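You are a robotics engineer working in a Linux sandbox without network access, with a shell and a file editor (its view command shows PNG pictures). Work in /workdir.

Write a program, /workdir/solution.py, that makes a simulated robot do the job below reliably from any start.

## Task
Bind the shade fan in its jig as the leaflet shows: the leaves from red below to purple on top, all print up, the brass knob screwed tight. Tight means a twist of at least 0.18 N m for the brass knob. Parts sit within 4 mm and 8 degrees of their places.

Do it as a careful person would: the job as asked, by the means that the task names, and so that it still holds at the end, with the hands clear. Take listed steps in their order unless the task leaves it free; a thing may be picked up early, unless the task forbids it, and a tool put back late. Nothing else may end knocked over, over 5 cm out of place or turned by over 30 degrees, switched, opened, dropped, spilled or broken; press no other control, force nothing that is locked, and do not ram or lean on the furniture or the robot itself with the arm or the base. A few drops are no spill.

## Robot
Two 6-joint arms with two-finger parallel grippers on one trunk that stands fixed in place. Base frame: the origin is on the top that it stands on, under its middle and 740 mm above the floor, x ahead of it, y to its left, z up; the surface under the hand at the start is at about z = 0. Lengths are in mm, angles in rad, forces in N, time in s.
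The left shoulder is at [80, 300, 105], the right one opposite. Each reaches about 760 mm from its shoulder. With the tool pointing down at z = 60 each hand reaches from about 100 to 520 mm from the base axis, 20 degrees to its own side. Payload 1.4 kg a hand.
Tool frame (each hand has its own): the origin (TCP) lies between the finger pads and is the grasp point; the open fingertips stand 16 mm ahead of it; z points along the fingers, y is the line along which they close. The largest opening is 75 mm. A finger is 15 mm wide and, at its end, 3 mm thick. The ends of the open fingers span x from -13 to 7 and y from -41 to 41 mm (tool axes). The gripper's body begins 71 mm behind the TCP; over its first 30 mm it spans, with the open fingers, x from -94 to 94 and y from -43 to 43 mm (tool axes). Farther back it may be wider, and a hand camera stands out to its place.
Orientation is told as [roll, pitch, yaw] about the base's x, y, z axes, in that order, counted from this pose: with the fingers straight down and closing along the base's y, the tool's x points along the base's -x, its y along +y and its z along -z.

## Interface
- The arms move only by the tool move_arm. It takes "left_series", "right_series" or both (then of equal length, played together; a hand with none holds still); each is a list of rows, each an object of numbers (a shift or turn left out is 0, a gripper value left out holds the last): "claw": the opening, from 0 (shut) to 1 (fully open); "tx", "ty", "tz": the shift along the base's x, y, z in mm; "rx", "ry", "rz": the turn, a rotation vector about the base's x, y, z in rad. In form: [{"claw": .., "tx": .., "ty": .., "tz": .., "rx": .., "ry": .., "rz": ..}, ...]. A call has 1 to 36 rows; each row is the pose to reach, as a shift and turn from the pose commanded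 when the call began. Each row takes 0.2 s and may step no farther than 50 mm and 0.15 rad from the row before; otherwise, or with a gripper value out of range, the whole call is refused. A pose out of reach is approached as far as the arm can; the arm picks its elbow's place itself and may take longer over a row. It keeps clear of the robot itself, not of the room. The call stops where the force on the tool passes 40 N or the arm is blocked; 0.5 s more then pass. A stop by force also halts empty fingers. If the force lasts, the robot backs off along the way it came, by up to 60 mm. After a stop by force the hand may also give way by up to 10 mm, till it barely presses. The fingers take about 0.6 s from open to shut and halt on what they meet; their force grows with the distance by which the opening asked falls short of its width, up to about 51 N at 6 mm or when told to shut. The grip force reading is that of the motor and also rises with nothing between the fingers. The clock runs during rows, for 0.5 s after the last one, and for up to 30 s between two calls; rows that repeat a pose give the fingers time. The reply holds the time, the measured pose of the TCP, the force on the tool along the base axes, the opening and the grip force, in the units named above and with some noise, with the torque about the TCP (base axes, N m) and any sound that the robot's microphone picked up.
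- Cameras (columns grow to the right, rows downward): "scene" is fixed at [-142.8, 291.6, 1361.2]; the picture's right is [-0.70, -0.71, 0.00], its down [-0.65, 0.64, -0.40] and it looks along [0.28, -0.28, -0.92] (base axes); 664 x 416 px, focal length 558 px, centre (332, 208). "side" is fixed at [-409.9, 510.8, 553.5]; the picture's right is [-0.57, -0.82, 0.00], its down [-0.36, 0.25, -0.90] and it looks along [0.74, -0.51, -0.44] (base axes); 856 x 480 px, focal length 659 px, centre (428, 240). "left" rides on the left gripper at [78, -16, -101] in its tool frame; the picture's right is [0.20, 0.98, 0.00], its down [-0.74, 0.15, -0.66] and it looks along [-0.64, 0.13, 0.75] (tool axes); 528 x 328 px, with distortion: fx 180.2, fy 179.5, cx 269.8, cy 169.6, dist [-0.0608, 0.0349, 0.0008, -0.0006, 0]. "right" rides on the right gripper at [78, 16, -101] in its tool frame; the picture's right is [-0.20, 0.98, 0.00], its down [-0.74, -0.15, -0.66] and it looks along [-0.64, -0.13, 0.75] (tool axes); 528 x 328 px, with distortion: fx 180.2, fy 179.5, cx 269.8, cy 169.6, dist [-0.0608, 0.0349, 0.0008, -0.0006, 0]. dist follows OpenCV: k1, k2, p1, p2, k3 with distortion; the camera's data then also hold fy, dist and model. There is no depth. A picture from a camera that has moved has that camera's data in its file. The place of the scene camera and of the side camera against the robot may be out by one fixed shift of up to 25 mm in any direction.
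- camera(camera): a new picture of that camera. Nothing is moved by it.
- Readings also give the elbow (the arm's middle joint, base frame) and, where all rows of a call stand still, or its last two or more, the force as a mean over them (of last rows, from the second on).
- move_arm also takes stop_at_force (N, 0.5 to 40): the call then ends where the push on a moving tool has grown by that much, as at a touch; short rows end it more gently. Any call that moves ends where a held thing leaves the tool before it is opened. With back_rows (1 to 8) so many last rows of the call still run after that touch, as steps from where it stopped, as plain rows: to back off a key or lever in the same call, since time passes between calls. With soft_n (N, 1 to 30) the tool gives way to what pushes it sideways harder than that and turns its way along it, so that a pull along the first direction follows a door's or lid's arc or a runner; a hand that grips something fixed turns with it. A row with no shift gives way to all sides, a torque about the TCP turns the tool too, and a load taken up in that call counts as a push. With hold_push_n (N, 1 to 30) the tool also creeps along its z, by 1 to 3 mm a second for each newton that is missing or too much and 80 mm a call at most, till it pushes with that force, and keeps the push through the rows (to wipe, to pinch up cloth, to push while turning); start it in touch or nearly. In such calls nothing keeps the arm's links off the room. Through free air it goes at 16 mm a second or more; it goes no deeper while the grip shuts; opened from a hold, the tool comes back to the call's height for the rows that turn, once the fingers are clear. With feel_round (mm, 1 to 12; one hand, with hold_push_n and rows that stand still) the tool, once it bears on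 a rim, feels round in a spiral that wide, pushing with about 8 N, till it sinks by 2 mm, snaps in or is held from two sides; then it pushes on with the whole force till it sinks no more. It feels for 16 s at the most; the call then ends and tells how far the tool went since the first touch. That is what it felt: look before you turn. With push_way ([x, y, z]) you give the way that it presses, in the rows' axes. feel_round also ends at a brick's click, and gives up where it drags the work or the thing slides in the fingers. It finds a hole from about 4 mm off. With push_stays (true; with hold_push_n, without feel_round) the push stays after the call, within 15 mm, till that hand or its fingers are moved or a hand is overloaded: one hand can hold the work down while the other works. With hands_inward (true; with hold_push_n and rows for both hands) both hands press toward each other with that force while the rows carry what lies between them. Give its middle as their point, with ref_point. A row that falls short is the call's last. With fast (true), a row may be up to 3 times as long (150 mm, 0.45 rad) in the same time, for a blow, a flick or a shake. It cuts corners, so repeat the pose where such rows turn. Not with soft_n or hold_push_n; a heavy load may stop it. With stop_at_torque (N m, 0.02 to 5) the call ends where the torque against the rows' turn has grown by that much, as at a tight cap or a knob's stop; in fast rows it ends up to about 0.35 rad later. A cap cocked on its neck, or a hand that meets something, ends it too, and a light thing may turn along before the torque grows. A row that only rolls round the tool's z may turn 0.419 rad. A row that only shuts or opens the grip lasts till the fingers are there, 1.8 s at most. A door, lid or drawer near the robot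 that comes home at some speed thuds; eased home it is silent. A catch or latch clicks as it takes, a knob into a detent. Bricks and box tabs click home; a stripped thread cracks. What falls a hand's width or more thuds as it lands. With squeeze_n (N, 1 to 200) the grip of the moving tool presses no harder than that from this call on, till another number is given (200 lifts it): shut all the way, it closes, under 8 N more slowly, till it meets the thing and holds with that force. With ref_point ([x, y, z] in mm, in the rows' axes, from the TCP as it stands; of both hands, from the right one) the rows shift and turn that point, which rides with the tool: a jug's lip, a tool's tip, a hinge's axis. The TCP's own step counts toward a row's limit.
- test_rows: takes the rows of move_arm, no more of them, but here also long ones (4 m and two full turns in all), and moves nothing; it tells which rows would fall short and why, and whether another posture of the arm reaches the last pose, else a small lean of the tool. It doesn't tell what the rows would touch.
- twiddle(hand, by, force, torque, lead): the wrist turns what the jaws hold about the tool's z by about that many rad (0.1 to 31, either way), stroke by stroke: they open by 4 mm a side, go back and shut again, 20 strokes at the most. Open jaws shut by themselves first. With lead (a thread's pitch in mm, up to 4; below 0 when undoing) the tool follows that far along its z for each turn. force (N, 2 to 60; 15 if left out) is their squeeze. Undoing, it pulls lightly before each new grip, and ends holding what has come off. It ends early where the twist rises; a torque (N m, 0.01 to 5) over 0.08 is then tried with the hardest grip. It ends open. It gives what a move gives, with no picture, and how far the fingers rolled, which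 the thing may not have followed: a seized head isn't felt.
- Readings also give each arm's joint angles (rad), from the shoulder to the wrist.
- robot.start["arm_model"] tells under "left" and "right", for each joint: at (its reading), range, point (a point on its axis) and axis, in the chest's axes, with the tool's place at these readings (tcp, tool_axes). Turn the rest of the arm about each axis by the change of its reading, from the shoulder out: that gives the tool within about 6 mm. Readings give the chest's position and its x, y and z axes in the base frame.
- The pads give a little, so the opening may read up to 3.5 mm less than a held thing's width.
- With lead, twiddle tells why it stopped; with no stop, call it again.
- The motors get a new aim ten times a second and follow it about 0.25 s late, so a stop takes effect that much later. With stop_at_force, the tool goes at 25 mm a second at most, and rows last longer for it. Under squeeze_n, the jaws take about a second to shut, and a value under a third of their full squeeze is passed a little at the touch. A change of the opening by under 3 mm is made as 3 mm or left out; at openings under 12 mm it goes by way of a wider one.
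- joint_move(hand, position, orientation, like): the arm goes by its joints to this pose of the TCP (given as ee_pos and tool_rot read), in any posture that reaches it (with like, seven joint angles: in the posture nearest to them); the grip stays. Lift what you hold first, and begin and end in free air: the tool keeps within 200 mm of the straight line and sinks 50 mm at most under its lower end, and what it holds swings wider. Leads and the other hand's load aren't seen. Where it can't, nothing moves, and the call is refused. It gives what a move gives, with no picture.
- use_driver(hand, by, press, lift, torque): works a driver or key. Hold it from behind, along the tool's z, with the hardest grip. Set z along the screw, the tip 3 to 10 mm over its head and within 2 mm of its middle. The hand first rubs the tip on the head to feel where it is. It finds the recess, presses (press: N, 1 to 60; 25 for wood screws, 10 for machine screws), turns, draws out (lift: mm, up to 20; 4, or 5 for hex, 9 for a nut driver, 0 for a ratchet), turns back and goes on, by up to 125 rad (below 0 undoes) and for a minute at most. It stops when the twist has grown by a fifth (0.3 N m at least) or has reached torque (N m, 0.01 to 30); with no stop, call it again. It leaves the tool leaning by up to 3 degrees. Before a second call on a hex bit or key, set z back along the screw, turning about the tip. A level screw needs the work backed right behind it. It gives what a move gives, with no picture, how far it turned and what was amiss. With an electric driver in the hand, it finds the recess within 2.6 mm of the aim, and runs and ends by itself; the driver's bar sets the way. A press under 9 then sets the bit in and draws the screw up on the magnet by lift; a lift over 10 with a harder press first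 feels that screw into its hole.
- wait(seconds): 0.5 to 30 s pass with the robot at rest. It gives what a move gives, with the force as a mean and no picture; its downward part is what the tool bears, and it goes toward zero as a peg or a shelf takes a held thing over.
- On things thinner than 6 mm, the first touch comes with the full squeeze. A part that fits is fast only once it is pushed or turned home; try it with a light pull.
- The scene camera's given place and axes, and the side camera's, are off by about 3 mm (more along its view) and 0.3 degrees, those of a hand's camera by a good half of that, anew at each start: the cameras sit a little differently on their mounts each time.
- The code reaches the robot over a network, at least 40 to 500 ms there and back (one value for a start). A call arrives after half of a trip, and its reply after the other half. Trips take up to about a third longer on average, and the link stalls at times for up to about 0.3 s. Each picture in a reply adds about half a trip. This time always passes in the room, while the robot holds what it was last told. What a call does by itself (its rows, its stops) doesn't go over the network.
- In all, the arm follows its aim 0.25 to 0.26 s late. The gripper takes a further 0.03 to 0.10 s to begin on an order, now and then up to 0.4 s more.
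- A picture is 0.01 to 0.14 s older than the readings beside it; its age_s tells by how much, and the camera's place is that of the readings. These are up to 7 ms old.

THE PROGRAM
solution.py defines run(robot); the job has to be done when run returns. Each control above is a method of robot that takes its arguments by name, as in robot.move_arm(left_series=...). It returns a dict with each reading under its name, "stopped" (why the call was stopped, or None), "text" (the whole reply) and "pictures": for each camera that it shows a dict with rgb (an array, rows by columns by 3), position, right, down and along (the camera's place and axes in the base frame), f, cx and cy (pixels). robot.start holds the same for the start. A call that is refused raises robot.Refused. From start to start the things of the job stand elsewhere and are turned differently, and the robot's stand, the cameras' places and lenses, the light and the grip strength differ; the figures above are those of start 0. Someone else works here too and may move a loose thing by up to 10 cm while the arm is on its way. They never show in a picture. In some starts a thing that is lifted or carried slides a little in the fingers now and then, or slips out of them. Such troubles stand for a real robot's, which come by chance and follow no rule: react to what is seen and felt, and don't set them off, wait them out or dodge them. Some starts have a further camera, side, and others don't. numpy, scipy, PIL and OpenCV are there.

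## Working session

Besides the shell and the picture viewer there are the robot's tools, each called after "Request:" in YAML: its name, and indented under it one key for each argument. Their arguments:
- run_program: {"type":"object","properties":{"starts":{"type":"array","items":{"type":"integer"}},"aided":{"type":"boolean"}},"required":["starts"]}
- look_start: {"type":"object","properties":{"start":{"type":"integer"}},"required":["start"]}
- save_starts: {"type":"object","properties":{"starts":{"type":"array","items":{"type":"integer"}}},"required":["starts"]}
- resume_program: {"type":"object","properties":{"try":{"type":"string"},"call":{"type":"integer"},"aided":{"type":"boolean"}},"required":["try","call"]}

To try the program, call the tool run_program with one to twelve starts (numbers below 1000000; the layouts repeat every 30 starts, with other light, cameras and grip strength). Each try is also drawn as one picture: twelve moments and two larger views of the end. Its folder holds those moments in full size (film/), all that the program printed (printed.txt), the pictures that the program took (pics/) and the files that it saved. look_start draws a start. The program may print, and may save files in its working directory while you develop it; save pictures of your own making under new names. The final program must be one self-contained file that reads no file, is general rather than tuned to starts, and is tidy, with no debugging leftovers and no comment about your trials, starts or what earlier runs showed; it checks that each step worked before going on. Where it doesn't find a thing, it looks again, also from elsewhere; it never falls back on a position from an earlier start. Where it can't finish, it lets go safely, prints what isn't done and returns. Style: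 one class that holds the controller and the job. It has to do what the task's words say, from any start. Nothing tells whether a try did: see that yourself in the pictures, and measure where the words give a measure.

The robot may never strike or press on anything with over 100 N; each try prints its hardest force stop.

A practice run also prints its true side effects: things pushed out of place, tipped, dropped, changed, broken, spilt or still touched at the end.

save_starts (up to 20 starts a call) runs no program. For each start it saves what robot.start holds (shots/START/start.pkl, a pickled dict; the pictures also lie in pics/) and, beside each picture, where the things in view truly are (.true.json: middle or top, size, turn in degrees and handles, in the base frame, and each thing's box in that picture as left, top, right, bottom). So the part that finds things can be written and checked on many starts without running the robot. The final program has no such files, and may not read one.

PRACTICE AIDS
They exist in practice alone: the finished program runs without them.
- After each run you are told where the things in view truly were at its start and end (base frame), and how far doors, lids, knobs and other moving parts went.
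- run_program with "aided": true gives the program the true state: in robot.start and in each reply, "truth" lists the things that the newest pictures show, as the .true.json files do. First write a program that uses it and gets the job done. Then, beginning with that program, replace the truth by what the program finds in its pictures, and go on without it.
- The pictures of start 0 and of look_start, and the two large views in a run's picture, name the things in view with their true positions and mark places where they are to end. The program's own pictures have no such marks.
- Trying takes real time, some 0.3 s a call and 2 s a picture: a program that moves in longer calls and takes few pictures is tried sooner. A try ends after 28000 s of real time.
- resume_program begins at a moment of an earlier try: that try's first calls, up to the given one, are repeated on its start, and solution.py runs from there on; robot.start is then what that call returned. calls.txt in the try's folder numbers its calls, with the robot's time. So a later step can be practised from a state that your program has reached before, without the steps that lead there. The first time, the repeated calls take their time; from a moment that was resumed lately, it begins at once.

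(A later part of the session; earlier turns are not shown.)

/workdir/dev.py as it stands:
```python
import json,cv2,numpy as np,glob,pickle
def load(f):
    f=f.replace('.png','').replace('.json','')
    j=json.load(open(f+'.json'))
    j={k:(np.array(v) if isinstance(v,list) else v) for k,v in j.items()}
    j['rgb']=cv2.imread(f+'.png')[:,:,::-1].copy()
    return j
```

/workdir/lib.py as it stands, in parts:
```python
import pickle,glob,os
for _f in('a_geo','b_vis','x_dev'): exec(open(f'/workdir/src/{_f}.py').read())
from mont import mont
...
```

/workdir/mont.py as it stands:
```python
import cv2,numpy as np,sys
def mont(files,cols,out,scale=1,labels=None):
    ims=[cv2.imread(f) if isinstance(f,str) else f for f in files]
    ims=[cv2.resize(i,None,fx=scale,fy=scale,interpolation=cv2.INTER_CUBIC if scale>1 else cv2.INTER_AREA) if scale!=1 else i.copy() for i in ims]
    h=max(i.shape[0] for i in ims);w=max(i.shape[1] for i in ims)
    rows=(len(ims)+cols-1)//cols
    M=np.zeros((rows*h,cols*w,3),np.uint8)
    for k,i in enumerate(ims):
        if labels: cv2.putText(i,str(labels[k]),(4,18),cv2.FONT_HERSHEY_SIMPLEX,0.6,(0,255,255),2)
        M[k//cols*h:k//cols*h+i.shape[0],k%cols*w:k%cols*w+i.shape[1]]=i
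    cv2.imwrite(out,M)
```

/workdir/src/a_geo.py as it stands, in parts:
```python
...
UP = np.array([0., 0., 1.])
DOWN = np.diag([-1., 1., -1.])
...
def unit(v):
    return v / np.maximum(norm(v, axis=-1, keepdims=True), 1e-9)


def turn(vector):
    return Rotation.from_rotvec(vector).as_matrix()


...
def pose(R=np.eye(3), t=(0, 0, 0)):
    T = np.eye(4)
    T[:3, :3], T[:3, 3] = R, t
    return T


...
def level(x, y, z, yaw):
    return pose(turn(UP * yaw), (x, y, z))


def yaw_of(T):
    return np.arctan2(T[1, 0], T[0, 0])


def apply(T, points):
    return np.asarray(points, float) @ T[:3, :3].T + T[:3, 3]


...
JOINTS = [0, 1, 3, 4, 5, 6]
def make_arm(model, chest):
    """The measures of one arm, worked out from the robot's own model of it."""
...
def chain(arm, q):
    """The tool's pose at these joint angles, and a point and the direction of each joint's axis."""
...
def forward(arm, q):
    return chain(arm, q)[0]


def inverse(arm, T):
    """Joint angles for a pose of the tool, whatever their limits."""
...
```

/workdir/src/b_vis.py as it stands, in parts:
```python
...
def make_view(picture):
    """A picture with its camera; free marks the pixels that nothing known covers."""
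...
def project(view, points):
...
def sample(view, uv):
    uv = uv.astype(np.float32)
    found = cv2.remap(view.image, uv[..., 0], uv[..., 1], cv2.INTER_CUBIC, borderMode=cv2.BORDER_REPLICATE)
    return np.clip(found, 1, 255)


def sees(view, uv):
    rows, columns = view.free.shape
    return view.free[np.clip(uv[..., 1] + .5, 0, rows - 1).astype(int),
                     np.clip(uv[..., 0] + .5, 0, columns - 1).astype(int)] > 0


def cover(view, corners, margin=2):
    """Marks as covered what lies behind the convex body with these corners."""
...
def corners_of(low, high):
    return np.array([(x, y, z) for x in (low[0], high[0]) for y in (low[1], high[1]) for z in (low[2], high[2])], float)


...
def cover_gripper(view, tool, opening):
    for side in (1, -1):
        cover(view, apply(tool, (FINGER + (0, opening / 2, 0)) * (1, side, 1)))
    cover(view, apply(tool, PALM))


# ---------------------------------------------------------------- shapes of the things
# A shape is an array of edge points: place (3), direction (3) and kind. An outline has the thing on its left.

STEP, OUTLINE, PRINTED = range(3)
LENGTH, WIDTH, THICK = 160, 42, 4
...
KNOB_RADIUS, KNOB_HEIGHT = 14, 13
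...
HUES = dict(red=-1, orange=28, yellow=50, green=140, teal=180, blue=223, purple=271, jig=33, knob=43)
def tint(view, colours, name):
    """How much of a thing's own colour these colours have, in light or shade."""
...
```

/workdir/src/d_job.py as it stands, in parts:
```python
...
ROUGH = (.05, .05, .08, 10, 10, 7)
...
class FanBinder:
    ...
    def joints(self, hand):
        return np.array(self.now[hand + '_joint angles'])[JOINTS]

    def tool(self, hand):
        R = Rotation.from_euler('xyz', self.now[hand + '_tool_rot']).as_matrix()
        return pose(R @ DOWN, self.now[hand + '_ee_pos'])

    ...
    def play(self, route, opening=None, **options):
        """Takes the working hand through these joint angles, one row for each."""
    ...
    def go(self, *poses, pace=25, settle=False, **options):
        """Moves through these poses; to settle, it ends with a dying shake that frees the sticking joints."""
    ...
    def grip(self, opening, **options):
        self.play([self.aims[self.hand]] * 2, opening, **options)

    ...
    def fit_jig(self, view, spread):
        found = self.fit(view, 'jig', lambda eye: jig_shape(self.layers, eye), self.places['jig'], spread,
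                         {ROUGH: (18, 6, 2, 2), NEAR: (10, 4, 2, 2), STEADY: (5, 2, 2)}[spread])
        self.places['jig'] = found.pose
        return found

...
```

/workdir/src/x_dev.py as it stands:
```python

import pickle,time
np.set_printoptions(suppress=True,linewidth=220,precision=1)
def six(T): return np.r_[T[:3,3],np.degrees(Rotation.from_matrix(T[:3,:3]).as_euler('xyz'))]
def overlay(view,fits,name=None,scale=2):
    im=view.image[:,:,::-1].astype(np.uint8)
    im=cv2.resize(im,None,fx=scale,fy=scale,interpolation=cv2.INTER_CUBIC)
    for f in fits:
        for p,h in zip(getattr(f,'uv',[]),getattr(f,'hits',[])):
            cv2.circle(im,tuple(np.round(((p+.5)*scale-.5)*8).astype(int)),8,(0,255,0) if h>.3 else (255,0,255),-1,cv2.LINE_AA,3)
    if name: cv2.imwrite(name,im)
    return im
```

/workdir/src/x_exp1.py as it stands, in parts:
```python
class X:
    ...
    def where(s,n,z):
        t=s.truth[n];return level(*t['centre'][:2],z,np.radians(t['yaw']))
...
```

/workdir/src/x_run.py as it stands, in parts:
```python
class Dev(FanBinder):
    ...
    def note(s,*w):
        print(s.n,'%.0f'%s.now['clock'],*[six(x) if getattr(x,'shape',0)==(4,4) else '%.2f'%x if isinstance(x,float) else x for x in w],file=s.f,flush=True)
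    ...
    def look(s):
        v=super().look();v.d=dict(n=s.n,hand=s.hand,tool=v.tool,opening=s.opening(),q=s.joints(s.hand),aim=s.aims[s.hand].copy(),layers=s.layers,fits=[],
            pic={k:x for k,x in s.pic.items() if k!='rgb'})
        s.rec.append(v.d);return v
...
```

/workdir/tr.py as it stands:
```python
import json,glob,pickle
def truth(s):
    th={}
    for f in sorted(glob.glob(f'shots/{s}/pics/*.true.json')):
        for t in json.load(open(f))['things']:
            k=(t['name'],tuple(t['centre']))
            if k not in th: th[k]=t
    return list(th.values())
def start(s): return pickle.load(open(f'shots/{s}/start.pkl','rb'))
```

```bash
cd /workdir
cat > src/x_knob.py <<'EOF'

def run(robot):
    s=Dev(robot);s.hand='right';s.layers=9
    s.__dict__.update(pickle.load(open('/workdir/runs/013_start0/state.pkl','rb')))
    arm=s.arms['right']
    def tell(tag):
        s.look()
        r=s.now;s.note(tag,'yaw %.1f'%six(s.tool('right'))[5],'J6 %.3f'%s.joints('right')[5],r['right_ft_force'],r['right_moment'],r['right_grip_width'],r['right_finger_force'],r['stopped'],
           [l for l in r['text'].split('\n') if not l.startswith(('left','right','chest','clock'))],[t['yaw'] for t in s.truth if 'knob' in t['name'] or 'jig' in t['name'] or 'back' in t['name']])
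    try:
        def over(yaw,z): return s.places['jig']@level(s.post[0],s.post[1],z+16,yaw)@pose(DOWN)
        yaw=min(np.arange(0,6.3,.05),key=lambda a:abs(inverse(arm,over(a,63))[5]+1.0))
        s.go(over(yaw,80),pace=40)
        s.fit_jig(s.look(),ROUGH)
        s.go(over(yaw,61),pace=12,settle=True,opening=45);tell('open')
        s.grip(0,squeeze_n=200);tell('shut')
        T=forward(arm,s.aims['right'])
        for k in range(1,30):
            q=inverse(arm,T@pose(turn([0,0,.04*k])))
            s.play([q,q,q]);tell('k%d'%k)
            if abs(s.now['right_moment'][2])>.75: break
        s.play([inverse(arm,T@pose(turn([0,0,.04*k-.1])))]*2);tell('back')
        s.grip(60);tell('open')
    finally: pickle.dump(s.rec,open('rec.pkl','wb'))
EOF
cat src/a_geo.py src/b_vis.py src/d_job.py src/x_dev.py src/x_run.py src/x_knob.py > solution.py; python3 -c "import solution"; tail -1 runs/013_start0/calls.txt
```

```text
364 757.2 s joint_move
```

Request:
resume_program:
  try: "013_start0"
  call: 364
  aided: true

```text
start 0: the program ran to its end; ended at 807 s after 68 calls; force stops 0; side effects: none; picture: runs/014_start0/film.png
truly, at the start (base frame, mm): binding jig middle [237.0, -124.0, 32.0], turned 168.0 degrees; back cover middle [452.0, -86.0, 36.0], turned -94.0 degrees; red shade leaf middle [352.0, 118.0, 16.0], turned -93.0 degrees; orange shade leaf middle [362.0, -383.0, 16.0], turned -110.0 degrees; yellow shade leaf middle [223.0, -331.0, 16.0], turned -109.0 degrees; green shade leaf middle [278.0, 121.0, 16.0], turned -91.0 degrees; teal shade leaf middle [130.0, 126.0, 16.0], turned -90.0 degrees; blue shade leaf middle [293.0, -357.0, 16.0], turned -114.0 degrees; purple shade leaf middle [431.0, -409.0, 16.0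], turned -112.0 degrees; front cover middle [204.0, 123.0, 16.0], turned -94.0 degrees; brass knob middle [328.0, 0.0, 7.0], turned -60.0 degrees; leaf rest middle [327.0, -370.0, 7.0], turned -111.0 degrees; tape cuttings box middle [575.0, 335.0, 35.0], turned -90.0 degrees; cover rest middle [452.0, -86.0, 7.0], turned -94.0 degrees; leaf rest middle [241.0, 122.0, 7.0], turned -92.0 degrees; leaflet middle [612.0, -141.0, 133.0], turned -91.0 degrees
truly, at the end (base frame, mm): binding jig middle [237.0, -124.0, 32.0], turned 166.0 degrees; back cover middle [237.0, -124.0, 44.0], turned 165.0 degrees; red shade leaf middle [238.0, -124.0, 28.0], turned 166.0 degrees; orange shade leaf middle [237.0, -124.0, 32.0], turned 166.0 degrees; yellow shade leaf middle [238.0, -125.0, 36.0], turned 166.0 degrees; green shade leaf middle [237.0, -125.0, 40.0], turned 166.0 degrees; teal shade leaf middle [237.0, -124.0, 44.0], turned 166.0 degrees; blue shade leaf middle [238.0, -124.0, 48.0], turned 166.0 degrees; purple shade leaf middle [237.0, -124.0, 52.0], turned 165.0 degrees; front cover middle [237.0, -124.0, 56.0], turned 166.0 degrees; brass knob middle [299.0, -140.0, 64.0], turned -9.0 degrees; cover rest middle [452.0, -86.0, 7.0], turned -94.0 degrees; leaf rest middle [327.0, -370.0, 7.0], turned -111.0 degrees; leaf rest middle [241.0, 122.0, 7.0], turned -92.0 degrees; leaflet middle [612.0, -141.0, 133.0], turned -91.0 degrees
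```

```bash
cd /workdir && grep -v "   fit" runs/014_start0/log.txt | cut -c1-200; cat runs/014_start0/printed.txt | cut -c1-600
```

```text
4 765 open yaw -80.9 J6 -1.037 [0.0, 0.8, -0.4] [-0.05, 0.02, -0.01] 45.60 0.10 None [] [168.0, 167.0, 30.0]
6 766 shut yaw -80.9 J6 -1.037 [0.4, 0.4, -0.5] [-0.01, 0.02, 0.0] 26.80 50.80 None [] [168.0, 167.0, 30.0]
8 767 k1 yaw -81.3 J6 -1.030 [0.2, 0.0, 0.3] [0.01, -0.11, 0.24] 26.80 51.10 None [] [168.0, 167.0, 30.0]
10 769 k2 yaw -82.9 J6 -1.005 [0.1, -1.0, -0.8] [0.04, 0.03, 0.33] 26.80 50.90 None [] [168.0, 167.0, 28.0]
12 770 k3 yaw -84.9 J6 -0.970 [0.1, -1.0, 0.3] [0.0, 0.04, 0.36] 26.80 51.10 None [] [168.0, 167.0, 26.0]
14 771 k4 yaw -86.6 J6 -0.942 [-0.2, -1.0, 0.4] [0.0, 0.03, 0.37] 26.60 51.40 None [] [168.0, 167.0, 25.0]
16 773 k5 yaw -89.1 J6 -0.902 [-0.5, -0.7, -0.8] [-0.04, -0.11, 0.4] 26.60 51.10 None [] [168.0, 167.0, 22.0]
18 774 k6 yaw -91.2 J6 -0.867 [-0.3, -1.8, 0.5] [-0.03, -0.06, 0.38] 26.60 51.10 None [] [168.0, 167.0, 20.0]
20 775 k7 yaw -92.9 J6 -0.841 [0.4, -1.1, 0.2] [-0.01, 0.05, 0.44] 26.60 51.20 None [] [168.0, 167.0, 19.0]
22 777 k8 yaw -95.0 J6 -0.808 [0.7, -1.3, 0.8] [0.0, 0.03, 0.52] 26.60 50.90 None [] [168.0, 167.0, 16.0]
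24 778 k9 yaw -97.2 J6 -0.773 [-0.3, -0.7, 0.9] [-0.02, -0.04, 0.5] 26.60 51.10 None [] [168.0, 167.0, 14.0]
26 779 k10 yaw -99.3 J6 -0.738 [-0.7, -1.0, 0.6] [-0.02, -0.05, 0.54] 26.60 51.10 None [] [168.0, 167.0, 12.0]
28 780 k11 yaw -101.1 J6 -0.710 [-1.8, -0.5, 0.7] [-0.04, -0.09, 0.55] 26.60 50.80 None [] [168.0, 167.0, 10.0]
30 782 k12 yaw -103.6 J6 -0.670 [-1.0, -0.9, 0.2] [-0.04, -0.08, 0.63] 26.60 50.60 None [] [167.0, 166.0, 8.0]
32 783 k13 yaw -106.0 J6 -0.634 [-0.6, -0.7, 0.1] [-0.03, -0.07, 0.62] 26.80 50.90 None [] [167.0, 165.0, 6.0]
34 785 k14 yaw -108.6 J6 -0.590 [-1.2, -1.1, -0.1] [0.02, -0.04, 0.55] 26.80 50.80 None [] [166.0, 165.0, 5.0]
36 786 k15 yaw -110.9 J6 -0.557 [-0.1, -0.8, -0.7] [-0.02, -0.09, 0.5] 26.80 51.30 None [] [166.0, 165.0, 5.0]
38 787 k16 yaw -113.3 J6 -0.520 [-0.2, -0.9, 0.4] [0.0, -0.12, 0.44] 26.80 51.00 None [] [166.0, 165.0, 5.0]
40 789 k17 yaw -116.6 J6 -0.469 [0.0, 0.1, 0.2] [-0.04, -0.11, 0.4] 27.00 51.10 None [] [166.0, 165.0, 5.0]
42 790 k18 yaw -119.1 J6 -0.431 [-1.2, -0.5, -0.1] [0.0, -0.16, 0.31] 27.00 51.10 None [] [166.0, 165.0, 5.0]
44 791 k19 yaw -121.6 J6 -0.393 [-1.5, 0.4, 0.0] [0.0, -0.1, 0.3] 26.80 51.10 None [] [166.0, 165.0, 4.0]
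46 793 k20 yaw -124.3 J6 -0.351 [-1.4, -0.7, 0.7] [-0.07, -0.14, 0.24] 26.80 51.20 None [] [166.0, 165.0, 4.0]
48 794 k21 yaw -127.2 J6 -0.307 [-1.3, 0.1, 1.0] [-0.05, -0.18, 0.19] 26.60 50.70 None [] [166.0, 165.0, 4.0]
50 795 k22 yaw -130.1 J6 -0.262 [-1.2, -0.1, 0.2] [-0.02, -0.22, 0.08] 26.40 50.80 None [] [166.0, 165.0, 3.0]
52 797 k23 yaw -132.6 J6 -0.225 [-1.6, -0.5, -0.5] [-0.06, -0.07, 0.08] 26.40 51.20 None [] [166.0, 165.0, 1.0]
54 798 k24 yaw -134.9 J6 -0.192 [-1.1, 0.3, 1.0] [-0.03, -0.19, 0.06] 26.40 51.00 None [] [166.0, 165.0, -1.0]
56 799 k25 yaw -137.1 J6 -0.155 [-2.1, -0.1, -0.9] [-0.04, -0.18, 0.04] 26.40 50.70 None [] [166.0, 165.0, -3.0]
58 801 k26 yaw -139.5 J6 -0.120 [-0.1, 0.6, 0.7] [-0.04, -0.1, 0.07] 26.40 51.20 None [] [166.0, 165.0, -5.0]
60 802 k27 yaw -141.6 J6 -0.087 [-0.3, -0.6, 0.3] [-0.01, -0.12, 0.02] 26.40 51.00 None [] [166.0, 165.0, -7.0]
62 803 k28 yaw -144.2 J6 -0.049 [-1.1, 0.8, -0.3] [-0.01, -0.12, 0.08] 26.40 51.20 None [] [166.0, 165.0, -10.0]
64 805 k29 yaw -146.4 J6 -0.017 [-0.2, 0.8, 0.0] [-0.05, -0.14, 0.05] 26.40 51.30 None [] [166.0, 165.0, -12.0]
66 806 back yaw -142.9 J6 -0.073 [-0.2, -0.2, 1.3] [0.0, -0.14, -0.02] 26.40 51.00 None [] [166.0, 166.0, -9.0]
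68 807 open yaw -142.6 J6 -0.077 [-0.6, -0.6, 0.7] [0.07, 0.0, -0.01] 60.40 0.00 None [] [166.0, 165.0, -9.0]
```

```bash
cd /workdir
python3 -c "
from tr import *
for s in range(30):
    T={t['name']:t for t in truth(s)}
    b=T['back cover'];j=T['binding jig'];k=T.get('brass knob');l=T.get('leaflet');r=T.get('cover rest')
    f=lambda t:'(%d,%d %d)'%(t['centre'][0],t['centre'][1],t['yaw']) if t else '-'
    print(s,'jig',f(j),'back',f(b),'z%d tilt%d'%(b['foot_top_z'][0],b['tilt']),'rest',f(r),'knob',f(k),'leaflet',f(l),'side' in start(s)['pictures'])
"
```

```text
0 jig (237,-124 168) back (452,-86 -94) z14 tilt0 rest (452,-86 -94) knob (328,0 -60) leaflet (612,-141 -91) True
1 jig (305,-120 -90) back (445,-90 -66) z0 tilt7 rest (412,-90 -93) knob (393,-218 177) leaflet (609,-120 -90) True
2 jig (305,-220 -90) back (475,-215 -93) z0 tilt21 rest - knob (31,-157 154) leaflet - True
3 jig (229,-180 159) back (448,-237 -112) z0 tilt25 rest (414,-158 -94) knob (256,-560 151) leaflet (619,-212 -90) True
4 jig (305,-120 -90) back (451,-87 -100) z0 tilt18 rest (418,-84 -82) knob (101,-86 -74) leaflet (608,-112 -88) True
5 jig (305,-170 -90) back (182,-127 53) z0 tilt0 rest - knob (153,-82 6) leaflet - True
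6 jig (305,-120 -90) back (466,-165 89) z0 tilt0 rest (410,-120 -90) knob (103,-100 -116) leaflet (614,-123 -88) True
7 jig (255,-170 -90) back (350,-130 86) z0 tilt33 rest (386,-187 -95) knob (141,-196 91) leaflet (547,-137 -90) True
8 jig (305,-220 -90) back (415,-291 66) z0 tilt10 rest (406,-231 -92) knob (454,-133 -100) leaflet (606,-238 -89) True
9 jig (254,444 20) back (246,294 -7) z0 tilt0 rest (410,380 -90) knob (92,171 -134) leaflet (603,386 -88) True
10 jig (248,-133 -80) back (378,-131 76) z0 tilt30 rest (429,-118 -108) knob (100,-133 -164) leaflet - True
11 jig (305,-120 -90) back (162,-52 68) z0 tilt0 rest (410,-120 -90) knob (194,-217 -56) leaflet (596,-135 -86) True
12 jig (293,-134 -99) back (451,-57 112) z0 tilt27 rest (422,-126 -78) knob (194,-127 153) leaflet - True
13 jig (255,295 172) back (454,350 -81) z0 tilt23 rest - knob (96,136 -103) leaflet - True
14 jig (309,-148 89) back (156,-67 -102) z0 tilt0 rest (410,-120 -90) knob (193,-244 -19) leaflet (601,-92 -85) True
15 jig (233,377 -4) back (448,468 98) z0 tilt29 rest (403,401 -94) knob (205,498 -115) leaflet - True
16 jig (281,-131 100) back (428,-113 -104) z14 tilt0 rest (428,-113 -104) knob (141,-145 -164) leaflet (597,-79 -89) True
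17 jig (305,-120 -90) back (424,-170 -98) z14 tilt0 rest (424,-170 -98) knob (187,-208 19) leaflet (596,-106 -88) True
18 jig (305,-120 -90) back (446,-50 67) z0 tilt13 rest (407,-73 -88) knob (119,-224 -79) leaflet (609,-120 -90) True
19 jig (211,-166 -173) back (421,-166 101) z14 tilt0 rest (434,-166 -82) knob (222,-46 -151) leaflet (586,-98 -91) True
20 jig (300,-142 82) back (406,-194 -84) z14 tilt0 rest (406,-194 -84) knob (159,-233 167) leaflet - True
21 jig (252,283 -53) back (469,295 -84) z0 tilt0 rest - knob (102,172 -112) leaflet - True
22 jig (305,-220 -90) back (164,-255 -87) z0 tilt0 rest (410,-220 -90) knob (166,-158 129) leaflet (601,-205 -91) True
23 jig (242,-172 150) back (443,-284 115) z0 tilt9 rest - knob (475,-130 -110) leaflet - True
24 jig (255,307 -169) back (431,283 88) z0 tilt11 rest (424,336 -94) knob (192,418 -162) leaflet (615,434 -90) True
25 jig (305,-120 -90) back (439,-202 77) z0 tilt8 rest (421,-127 -93) knob (167,-71 30) leaflet (609,-117 -87) True
26 jig (200,-122 -55) back (400,-261 -168) z0 tilt21 rest (382,-180 -70) knob (60,-166 -180) leaflet (614,-136 -91) True
27 jig (195,-37 -173) back (420,-33 91) z0 tilt7 rest (364,-69 -97) knob (232,-147 -32) leaflet - True
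28 jig (301,-146 -93) back (201,-187 -86) z0 tilt0 rest (410,-120 -90) knob (454,-270 -158) leaflet - True
29 jig (305,380 -90) back (436,377 -68) z14 tilt0 rest (410,342 -104) knob (217,405 171) leaflet (612,413 -89) True
```

```bash
cd /workdir && python3 -c "
from lib import *
mont([f'shots/{s}/pics/000_scene.png' for s in (5,6,9,13,14,20)],2,'v/a.png',labels=(5,6,9,13,14,20))
"; ls shots/5/pics
```

```text
000_left.json
000_left.png
000_left.true.json
000_right.json
000_right.png
000_right.true.json
000_scene.json
000_scene.png
000_scene.true.json
000_side.json
000_side.png
000_side.true.json
```

View /workdir/v/a.png

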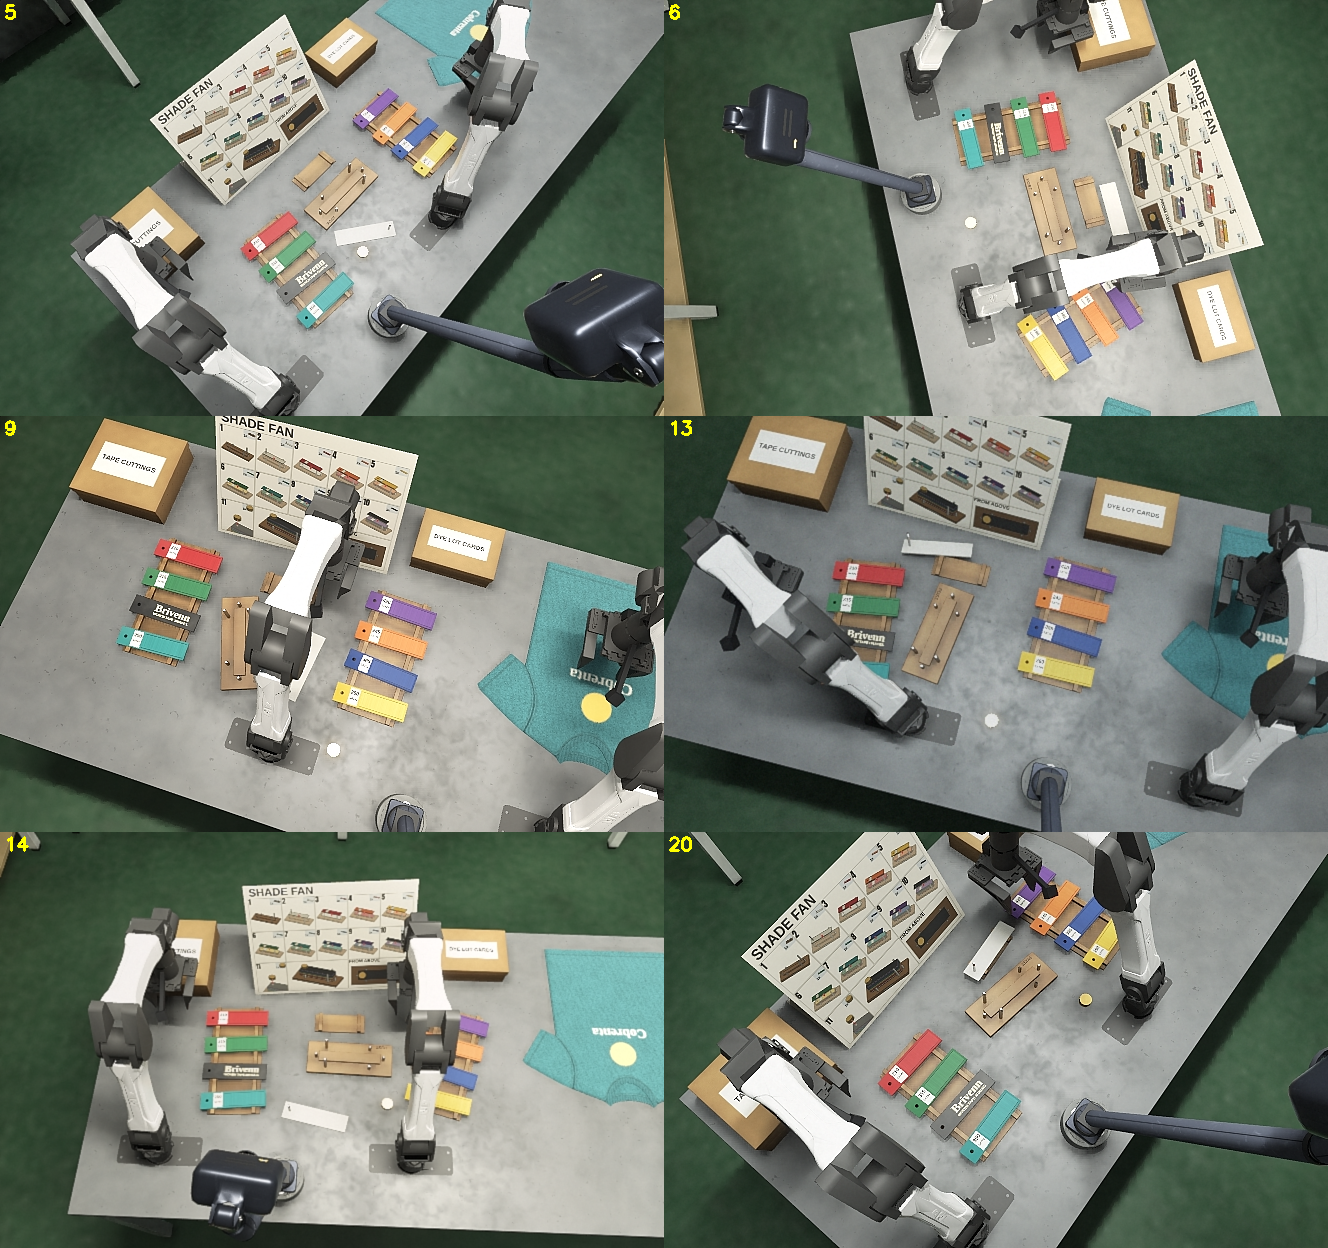

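```bash
cd /workdir && cat > t9.py <<'EOF'
from lib import *
from tr import *
np.set_printoptions(precision=2)
def nm(t): return {'binding jig':'jig','brass knob':'knob'}.get(t['name'],t['name'].replace(' shade leaf',''))
def grid(x0,x1,y0,y1,z): return np.array([(x,y,z) for x in np.linspace(x0,x1,5) for y in np.linspace(y0,y1,3)])
# scene camera offset per start by maximising tint on the leaves
import collections
S=collections.defaultdict(list);OFF={}
for s in range(30):
    st=start(s);T={nm(t):t for t in truth(s) if 'size' in t}
    P={n:level(*t['centre'][:2],t['foot_top_z'][0],np.radians(t['yaw'])) for n,t in T.items()}
    for cam in ('scene','left','right'):
        v=make_view(st['pictures'][cam])
        if cam!='scene':
            R=Rotation.from_euler('xyz',st[cam+'_tool_rot']).as_matrix();cover_gripper(v,pose(R@DOWN,st[cam+'_ee_pos']),75)
        def val(d):
            tot=0
            for n in('red','orange','yellow','green','teal','blue','purple'):
                uv=project(v,apply(P[n],np.r_[grid(-22,78,-19,19,4),grid(-78,-52,-19,19,4)])+d)
                tot+=(tint(v,sample(v,uv[None])[0],n)*sees(v,uv)).sum()
            return tot
        d=max((np.array([x,y,0.]) for x in range(-30,31,3) for y in range(-30,31,3)),key=val) if cam=='scene' else np.zeros(3)
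        if cam=='scene': OFF[s]=d
        def stat(n,key,pts):
            uv=project(v,apply(P[n],pts)+d)
            if not sees(v,uv).all() or norm(P[n][:3,3]-v.pose[:3,3])>(2000 if cam=='scene' else 330): return
            c=np.median(sample(v,uv[None])[0],0);r,g,b=(c+12)/v.grey;l=(r+g+b)/3;ch=(r-(g+b)/2+.866j*(g-b))/(1.5*l)
            S[key,cam=='scene'].append((l,abs(ch),tint(v,c,n) if n in HUES else 0,tint(v,c,'orange'),tint(v,c,'jig')))
        for n in('red','orange','yellow','green','teal','blue','purple'):
            stat(n,n,grid(-10,60,-9,9,4));stat(n,'label',grid(-42,-33,-11,11,4))
        stat('back cover','back',grid(-40,60,-8,8,4));stat('front cover','front',grid(-55,-35,-12,12,4));stat('front cover','print',grid(-15,55,-8,8,4))
        stat('jig','jig',grid(-40,40,-30,30,12));stat('knob','knob',grid(-5,5,-5,5,13))
pickle.dump(OFF,open('off.pkl','wb'))
for k in sorted(S):
    a=np.array(S[k]);print(k,len(a),*['%s %s'%(n,np.percentile(a[:,i],[15,50,90])) for i,n in enumerate(('L','C','own','or')) if n!='or' or k[0]=='jig'])
EOF
python3 t9.py
```

```text
('back', False) 12 L [1.06 1.42 1.5 ] C [0.01 0.02 0.03] own [0. 0. 0.]
('back', True) 30 L [1.37 1.45 1.59] C [0.01 0.01 0.02] own [0. 0. 0.]
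('blue', False) 3 L [0.88 0.92 0.93] C [0.35 0.39 0.41] own [0.34 0.38 0.39]
('blue', True) 30 L [0.84 0.92 1.  ] C [0.12 0.34 0.37] own [0.1  0.31 0.36]
('front', False) 1 L [1.05 1.05 1.05] C [0.02 0.02 0.02] own [0. 0. 0.]
('front', True) 30 L [0.58 0.65 0.85] C [0.   0.01 0.01] own [0. 0. 0.]
('green', False) 2 L [0.88 0.94 1.01] C [0.24 0.25 0.27] own [0.19 0.21 0.23]
('green', True) 30 L [0.83 0.88 0.91] C [0.24 0.27 0.31] own [0.23 0.26 0.31]
('jig', True) 30 L [1.07 1.14 1.21] C [0.15 0.19 0.22] own [0.15 0.18 0.21] or [0.14 0.16 0.2 ]
('knob', False) 4 L [0.66 1.   1.24] C [0.09 0.24 0.38] own [0.06 0.19 0.33]
('knob', True) 30 L [1.27 1.55 1.74] C [0.01 0.03 0.31] own [-0.04 -0.    0.29]
('label', False) 71 L [1.21 1.44 1.58] C [0.01 0.03 0.06] own [-0.05 -0.01  0.05]
('label', True) 210 L [1.41 1.5  1.73] C [0.01 0.02 0.03] own [-0.04 -0.02  0.01]
('orange', False) 20 L [1.1  1.12 1.14] C [0.35 0.4  0.45] own [0.3  0.39 0.43]
('orange', True) 30 L [1.06 1.14 1.24] C [0.33 0.39 0.46] own [0.32 0.38 0.42]
('print', False) 2 L [0.64 0.78 0.94] C [0.03 0.08 0.13] own [0. 0. 0.]
('print', True) 30 L [1.13 1.37 1.54] C [0.02 0.04 0.07] own [0. 0. 0.]
('purple', False) 18 L [0.9  0.97 1.03] C [0.27 0.29 0.3 ] own [0.25 0.27 0.3 ]
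('purple', True) 30 L [0.85 0.98 1.06] C [0.24 0.26 0.29] own [0.23 0.25 0.28]
('red', False) 8 L [0.98 1.   1.06] C [0.43 0.45 0.48] own [0.41 0.44 0.46]
('red', True) 30 L [0.86 0.9  0.94] C [0.51 0.58 0.67] own [0.51 0.58 0.67]
('teal', False) 2 L [0.92 1.05 1.2 ] C [0.31 0.32 0.33] own [0.31 0.32 0.32]
('teal', True) 30 L [0.99 1.04 1.08] C [0.28 0.35 0.4 ] own [0.28 0.34 0.39]
('yellow', False) 3 L [0.79 1.2  1.31] C [0.28 0.28 0.44] own [0.26 0.26 0.4 ]
('yellow', True) 30 L [1.18 1.31 1.41] C [0.25 0.31 0.38] own [0.23 0.3  0.38]
```

```bash
cd /workdir && cat > src/c_find.py <<'EOF'


# ---------------------------------------------------------------- searching a picture

def plan_view(view, low, high, z, cell):
    """The picture as a map of the level plane at this height: its colours, and which cells are seen."""
    x, y = np.meshgrid(np.arange(low[0], high[0], cell), np.arange(low[1], high[1], cell), indexing='ij')
    points = np.stack([x, y, z + 0 * x], -1)
    uv = project(view, points)
    ahead = unit(points - view.pose[:3, 3]) @ view.pose[:3, 2] > .4
    return sample(view, uv), sees(view, uv) & ahead


def patch(x0, x1, y0, y1, across=2):
    along = max(1, round((x1 - x0) / 16) + 1)
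    return np.array([(x, y) for x in np.linspace(x0, x1, along) for y in np.linspace(y0, y1, across)])


def zones_of(name):
    """Where a thing shows its own colour, where that has ended, and where it bears a white mark."""
    if name == 'knob':
        a = np.arange(12) * np.pi / 6
        circle = np.c_[np.cos(a), np.sin(a)]
        return [7 * circle], np.split(22 * circle, 4), None
    x, y = (107, 42) if name == 'jig' else (LENGTH / 2, WIDTH / 2)
    around = [patch(10 - x, x - 10, side, side, 1) for side in (y + 8, -y - 8)]
    around += [patch(end, end, 10 - y, y - 10, 3) for end in (x + 8, -x - 8)]
    if name == 'front cover':
        return [patch(-52, -32, -12, 12, 3), patch(-74, -74, -12, 12)], around, patch(-14, 50, -7, 7)
    if name in ('jig', 'back cover'):
        return [patch(x * a, x * b, 9 - y, y - 9, 3) for a, b in ((-.9, -.4), (-.25, .25), (.4, .9))], around, None
    return [patch(-72, -57, -13, 13), patch(-16, 20, -12, 12), patch(36, 72, -12, 12)], around, patch(-42, -33, -12, 12, 3)


FAINTEST = {'orange': .2, 'yellow': .13, 'jig': .04, 'back cover': .02, 'front cover': -.1, 'knob': .02}


def candidates(view, name, low, high, z, count=4):
    """The level poses on this plane at which the picture looks most like the thing, each with a score up to 1."""
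    cell, pad = 3, 42
    colours, seen = plan_view(view, np.array(low) - cell * pad, np.array(high) + cell * pad, z, cell)
    colours = cv2.GaussianBlur(colours, (0, 0), .6)
    own, white = tint(view, colours, name), tint(view, colours, 'back cover')
    if name == 'knob':
        own = np.maximum(own, white)
    own, white, seen = (np.float32(layer * seen) for layer in (own, white, 1))
    rows, columns = np.array(own.shape) - 2 * pad
    inside, around, mark = zones_of(name)
    best, best_yaw = np.zeros((2, rows, columns), np.float32)
    for yaw in np.radians(np.arange(0, 1 if name == 'knob' else 180 if mark is None else 360, 4)):
        def mean(layer, zone):
            cells = np.round(zone @ turn(UP * yaw)[:2, :2].T / cell).astype(int) + pad
            total, share = (sum(of[i:i + rows, j:j + columns] for i, j in cells) for of in (layer, seen))
            return np.where(share > .4 * len(cells), total / np.maximum(share, 1), np.nan)

        parts = [mean(own, zone) for zone in inside]
        body = parts[0] if name == 'front cover' else np.fmax(parts[0], parts[-1])
        cues = [(part - FAINTEST.get(name, .08)) / .15 for part in parts]
        cues += [(body - mean(own, zone)) / .17 for zone in around]
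        if mark is not None:
            cues += 2 * [np.minimum(mean(white, mark) - mean(white, inside[0]), mean(white, mark) + .25) / .2]
        score = np.exp(sum(np.log(np.clip(np.nan_to_num(cue, nan=.25), .03, 1) + .02 * np.nan_to_num(cue).clip(0, 3))
                           for cue in cues) * 2 / len(cues))
        best_yaw[score > best] = yaw
        best = np.maximum(best, score)
    found = []
    for _ in range(count):
        i, j = np.unravel_index(best.argmax(), best.shape)
        top = {'knob': KNOB_HEIGHT, 'jig': 12}.get(name, THICK)
        found.append((best[i, j], level(low[0] + cell * i, low[1] + cell * j, z - top, best_yaw[i, j])))
        cv2.circle(best, (int(j), int(i)), 12, 0, -1)
    return found
EOF
cat >> src/b_vis.py <<'EOF'
EOF
python3 - <<'EOF'
s=open('/workdir/src/b_vis.py').read()
s=s.replace('''

# ---------------------------------------------------------------- shapes of the things''','''

def cover_arm(view, arm, q):
    tool, points, _ = chain(arm, q)
    joints = [np.r_[arm.base, 0], points[1], points[2], points[3], apply(tool, arm.wrist)]
    for a, b in zip(joints, joints[1:]):
        cover(view, np.r_[corners_of(a - 32, a + 32), corners_of(b - 32, b + 32)])
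    cover(view, apply(tool, np.r_[corners_of((-95, -45, -130), (100, 45, -60)), corners_of((-5, -41, 0), (7, 41, 16))]))


# ---------------------------------------------------------------- shapes of the things''')
open('/workdir/src/b_vis.py','w').write(s)
s=open('/workdir/lib.py').read()
s=s.replace("('a_geo','b_vis','x_dev')","('a_geo','b_vis','c_find','x_dev')")
s+='''
def nm(t): return {'binding jig':'jig','brass knob':'knob'}.get(t['name'],t['name'].replace(' shade leaf',''))
NAMES=['jig','back cover','red','orange','yellow','green','teal','blue','purple','front cover','knob']
'''
open('/workdir/lib.py','w').write(s)
EOF
cat > t10.py <<'EOF'
from lib import *
from tr import *
import sys
OFF=pickle.load(open('off.pkl','rb'))
t0=time.time()
for s in map(int,sys.argv[1:]):
    st=start(s);T={nm(t):t for t in truth(s) if 'size' in t}
    v=make_view(st['pictures']['scene'])
    for h in('left','right'): cover_arm(v,make_arm(st['arm_model'][h],np.array(st['chest position'])),np.array(st[h+'_joint angles'])[JOINTS])
    out=[]
    for n in NAMES:
        c=candidates(v,n,(0,-700),(540,700),14)
        p=np.array(T[n]['centre'][:2])+OFF[s][:2];vis=sees(v,project(v,apply(level(*p,14,np.radians(T[n]['yaw'])),[(x*(n!='knob'),0,0) for x in range(-80,81,10)]))).mean()
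        rank=[i for i,(sc,P) in enumerate(c) if norm(P[:2,3]-p)<20]
        if rank:
            e=(np.degrees(yaw_of(c[rank[0]][1]))-T[n]['yaw']+180)%360-180
            if n in('jig','back cover'): e=(e+90)%180-90
            if n=='knob': e=0
        other=max(sc for i,(sc,P) in enumerate(c) if i not in rank)
        if vis>.7 and (not rank or abs(e)>10 or c[rank[0]][0]<other+.15): out.append('%s vis%.1f %s other %.2f@%s'%(n,vis,'%.2f e%d'%(c[rank[0]][0],e) if rank else 'NONE',other,[P for i,(sc,P) in enumerate(c) if i not in rank][0][:2,3]))
    print(s,out,flush=True)
print(time.time()-t0)
EOF
(python3 t10.py $(seq 0 14) > o1.txt &  python3 t10.py $(seq 15 29) > o2.txt; wait); cat o1.txt o2.txt
```

```text
0 ['front cover vis1.0 NONE other 1.09@[   0. -172.]', 'knob vis1.0 NONE other 1.09@[135. 167.]']
1 ['front cover vis1.0 NONE other 1.09@[ 321. -607.]', 'knob vis1.0 NONE other 1.09@[159. 185.]']
2 ['front cover vis1.0 1.07 e0 other 1.08@[ 216. -265.]', 'knob vis1.0 NONE other 1.09@[204.  71.]']
3 ['jig vis1.0 0.96 e0 other 1.06@[537. 218.]', 'orange vis0.8 0.30 e1 other 0.37@[ 399. -379.]', 'yellow vis0.8 0.30 e-3 other 0.30@[ 261. -322.]', 'blue vis0.8 0.36 e-2 other 0.30@[ 333. -328.]', 'purple vis0.8 0.30 e3 other 0.30@[ 417. -328.]', 'front cover vis1.0 1.08 e0 other 1.08@[  0. -43.]', 'knob vis1.0 NONE other 1.10@[204.  41.]']
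4 ['front cover vis1.0 NONE other 1.10@[ 417. -664.]', 'knob vis1.0 NONE other 1.09@[ 306. -349.]']
5 ['jig vis1.0 0.86 e-1 other 0.93@[ 333. -439.]', 'front cover vis1.0 NONE other 1.08@[ 0. 44.]', 'knob vis1.0 NONE other 1.10@[138. 101.]']
6 ['back cover vis0.9 NONE other 1.01@[ 480. -142.]', 'orange vis0.8 0.29 e-13 other 0.34@[ 348. -433.]', 'front cover vis1.0 NONE other 1.07@[ 15. -46.]', 'knob vis1.0 NONE other 1.10@[162. 158.]']
7 ['jig vis1.0 1.00 e-1 other 0.88@[531. 221.]', 'orange vis0.8 0.29 e-15 other 0.38@[ 279. -478.]', 'front cover vis1.0 NONE other 1.09@[  9. 116.]', 'knob vis1.0 NONE other 1.09@[ 210. -415.]']
8 ['jig vis0.8 NONE other 0.92@[519. 203.]', 'front cover vis1.0 NONE other 1.08@[  30. -304.]', 'knob vis1.0 NONE other 1.11@[192.  77.]']
9 ['jig vis1.0 0.80 e0 other 0.94@[354. 134.]', 'front cover vis1.0 1.08 e0 other 1.07@[  9. 341.]', 'knob vis1.0 NONE other 1.11@[180. 677.]']
10 ['jig vis0.8 NONE other 0.55@[537. 296.]', 'back cover vis0.8 0.64 e15 other 0.76@[417. -76.]', 'orange vis0.8 0.44 e25 other 0.40@[ 366. -364.]', 'front cover vis1.0 NONE other 1.08@[ 36. -34.]', 'knob vis1.0 NONE other 1.11@[192. 215.]']
11 ['front cover vis1.0 NONE other 1.10@[ 396. -643.]', 'knob vis1.0 NONE other 1.09@[147. 161.]']
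12 ['jig vis0.8 0.68 e3 other 0.55@[537. 281.]', 'orange vis0.9 0.40 e-19 other 0.39@[ 351. -343.]', 'yellow vis0.8 0.49 e6 other 0.35@[  96. -325.]', 'blue vis0.9 0.46 e-15 other 0.38@[ 234. -322.]', 'front cover vis1.0 NONE other 1.08@[  84. -364.]', 'knob vis1.0 NONE other 1.10@[ 393. -370.]']
13 ['jig vis1.0 1.02 e0 other 0.92@[381.  29.]', 'knob vis1.0 NONE other 1.11@[309.  59.]']
14 ['front cover vis1.0 NONE other 1.09@[87. 77.]', 'knob vis1.0 NONE other 1.09@[180. 170.]']
167.46493482589722
15 ['knob vis1.0 NONE other 1.08@[393. 236.]']
16 ['jig vis0.9 0.70 e0 other 0.82@[273. -82.]', 'back cover vis1.0 0.50 e8 other 1.04@[435. -79.]', 'front cover vis1.0 NONE other 1.08@[  0. -34.]', 'knob vis1.0 NONE other 1.10@[129. 164.]']
17 ['jig vis1.0 1.06 e-1 other 1.05@[ 333. -379.]', 'blue vis0.8 0.97 e11 other 0.39@[ 258. -337.]', 'front cover vis1.0 NONE other 1.10@[ 45. -58.]', 'knob vis1.0 1.09 e0 other 1.09@[ 93. 131.]']
18 ['front cover vis1.0 NONE other 1.07@[  3. 359.]', 'knob vis1.0 NONE other 1.10@[183. 209.]']
19 ['front cover vis1.0 NONE other 1.09@[ 411. -232.]', 'knob vis1.0 NONE other 1.06@[276. 125.]']
20 ['back cover vis1.0 NONE other 0.76@[ 417. -178.]', 'front cover vis1.0 NONE other 1.09@[12. 71.]', 'knob vis1.0 NONE other 1.10@[159. 155.]']
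21 ['front cover vis1.0 1.08 e0 other 1.08@[531. 206.]', 'knob vis1.0 NONE other 1.11@[438.  50.]']
22 ['jig vis1.0 0.57 e-1 other 0.93@[531. 185.]', 'back cover vis0.7 NONE other 0.66@[ 171. -238.]', 'orange vis0.8 0.35 e0 other 0.41@[ 312. -547.]', 'blue vis0.9 0.49 e15 other 0.30@[ 237. -451.]', 'purple vis0.7 0.30 e6 other 0.31@[ 330. -439.]', 'front cover vis1.0 NONE other 1.07@[435. 143.]', 'knob vis1.0 1.08 e0 other 1.10@[171.  23.]']
23 ['jig vis1.0 0.88 e-2 other 0.90@[ 369. -472.]', 'front cover vis1.0 NONE other 1.09@[ 282. -643.]', 'knob vis1.0 NONE other 1.11@[159. 128.]']
24 ['front cover vis1.0 1.08 e0 other 1.07@[ 33. -25.]', 'knob vis1.0 NONE other 1.10@[285. 137.]']
25 ['back cover vis0.9 NONE other 0.77@[ 453. -166.]', 'front cover vis1.0 NONE other 1.07@[ 309. -583.]', 'knob vis1.0 NONE other 1.10@[177. 155.]']
26 ['jig vis1.0 0.65 e-1 other 0.53@[ 330. -391.]', 'yellow vis0.7 0.30 e2 other 0.30@[ 129. -364.]', 'front cover vis1.0 1.07 e-2 other 1.06@[303. 212.]', 'knob vis1.0 NONE other 1.10@[171. 209.]']
27 ['front cover vis1.0 NONE other 1.08@[ 525. -175.]', 'knob vis1.0 NONE other 1.10@[144. 206.]']
28 ['front cover vis1.0 NONE other 1.09@[30. -4.]', 'knob vis1.0 1.07 e0 other 1.08@[354. 137.]']
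29 ['jig vis0.8 NONE other 0.91@[312.  83.]', 'front cover vis1.0 1.07 e0 other 1.08@[ 6. 35.]', 'knob vis1.0 NONE other 1.10@[387.  80.]']
175.43287706375122
```

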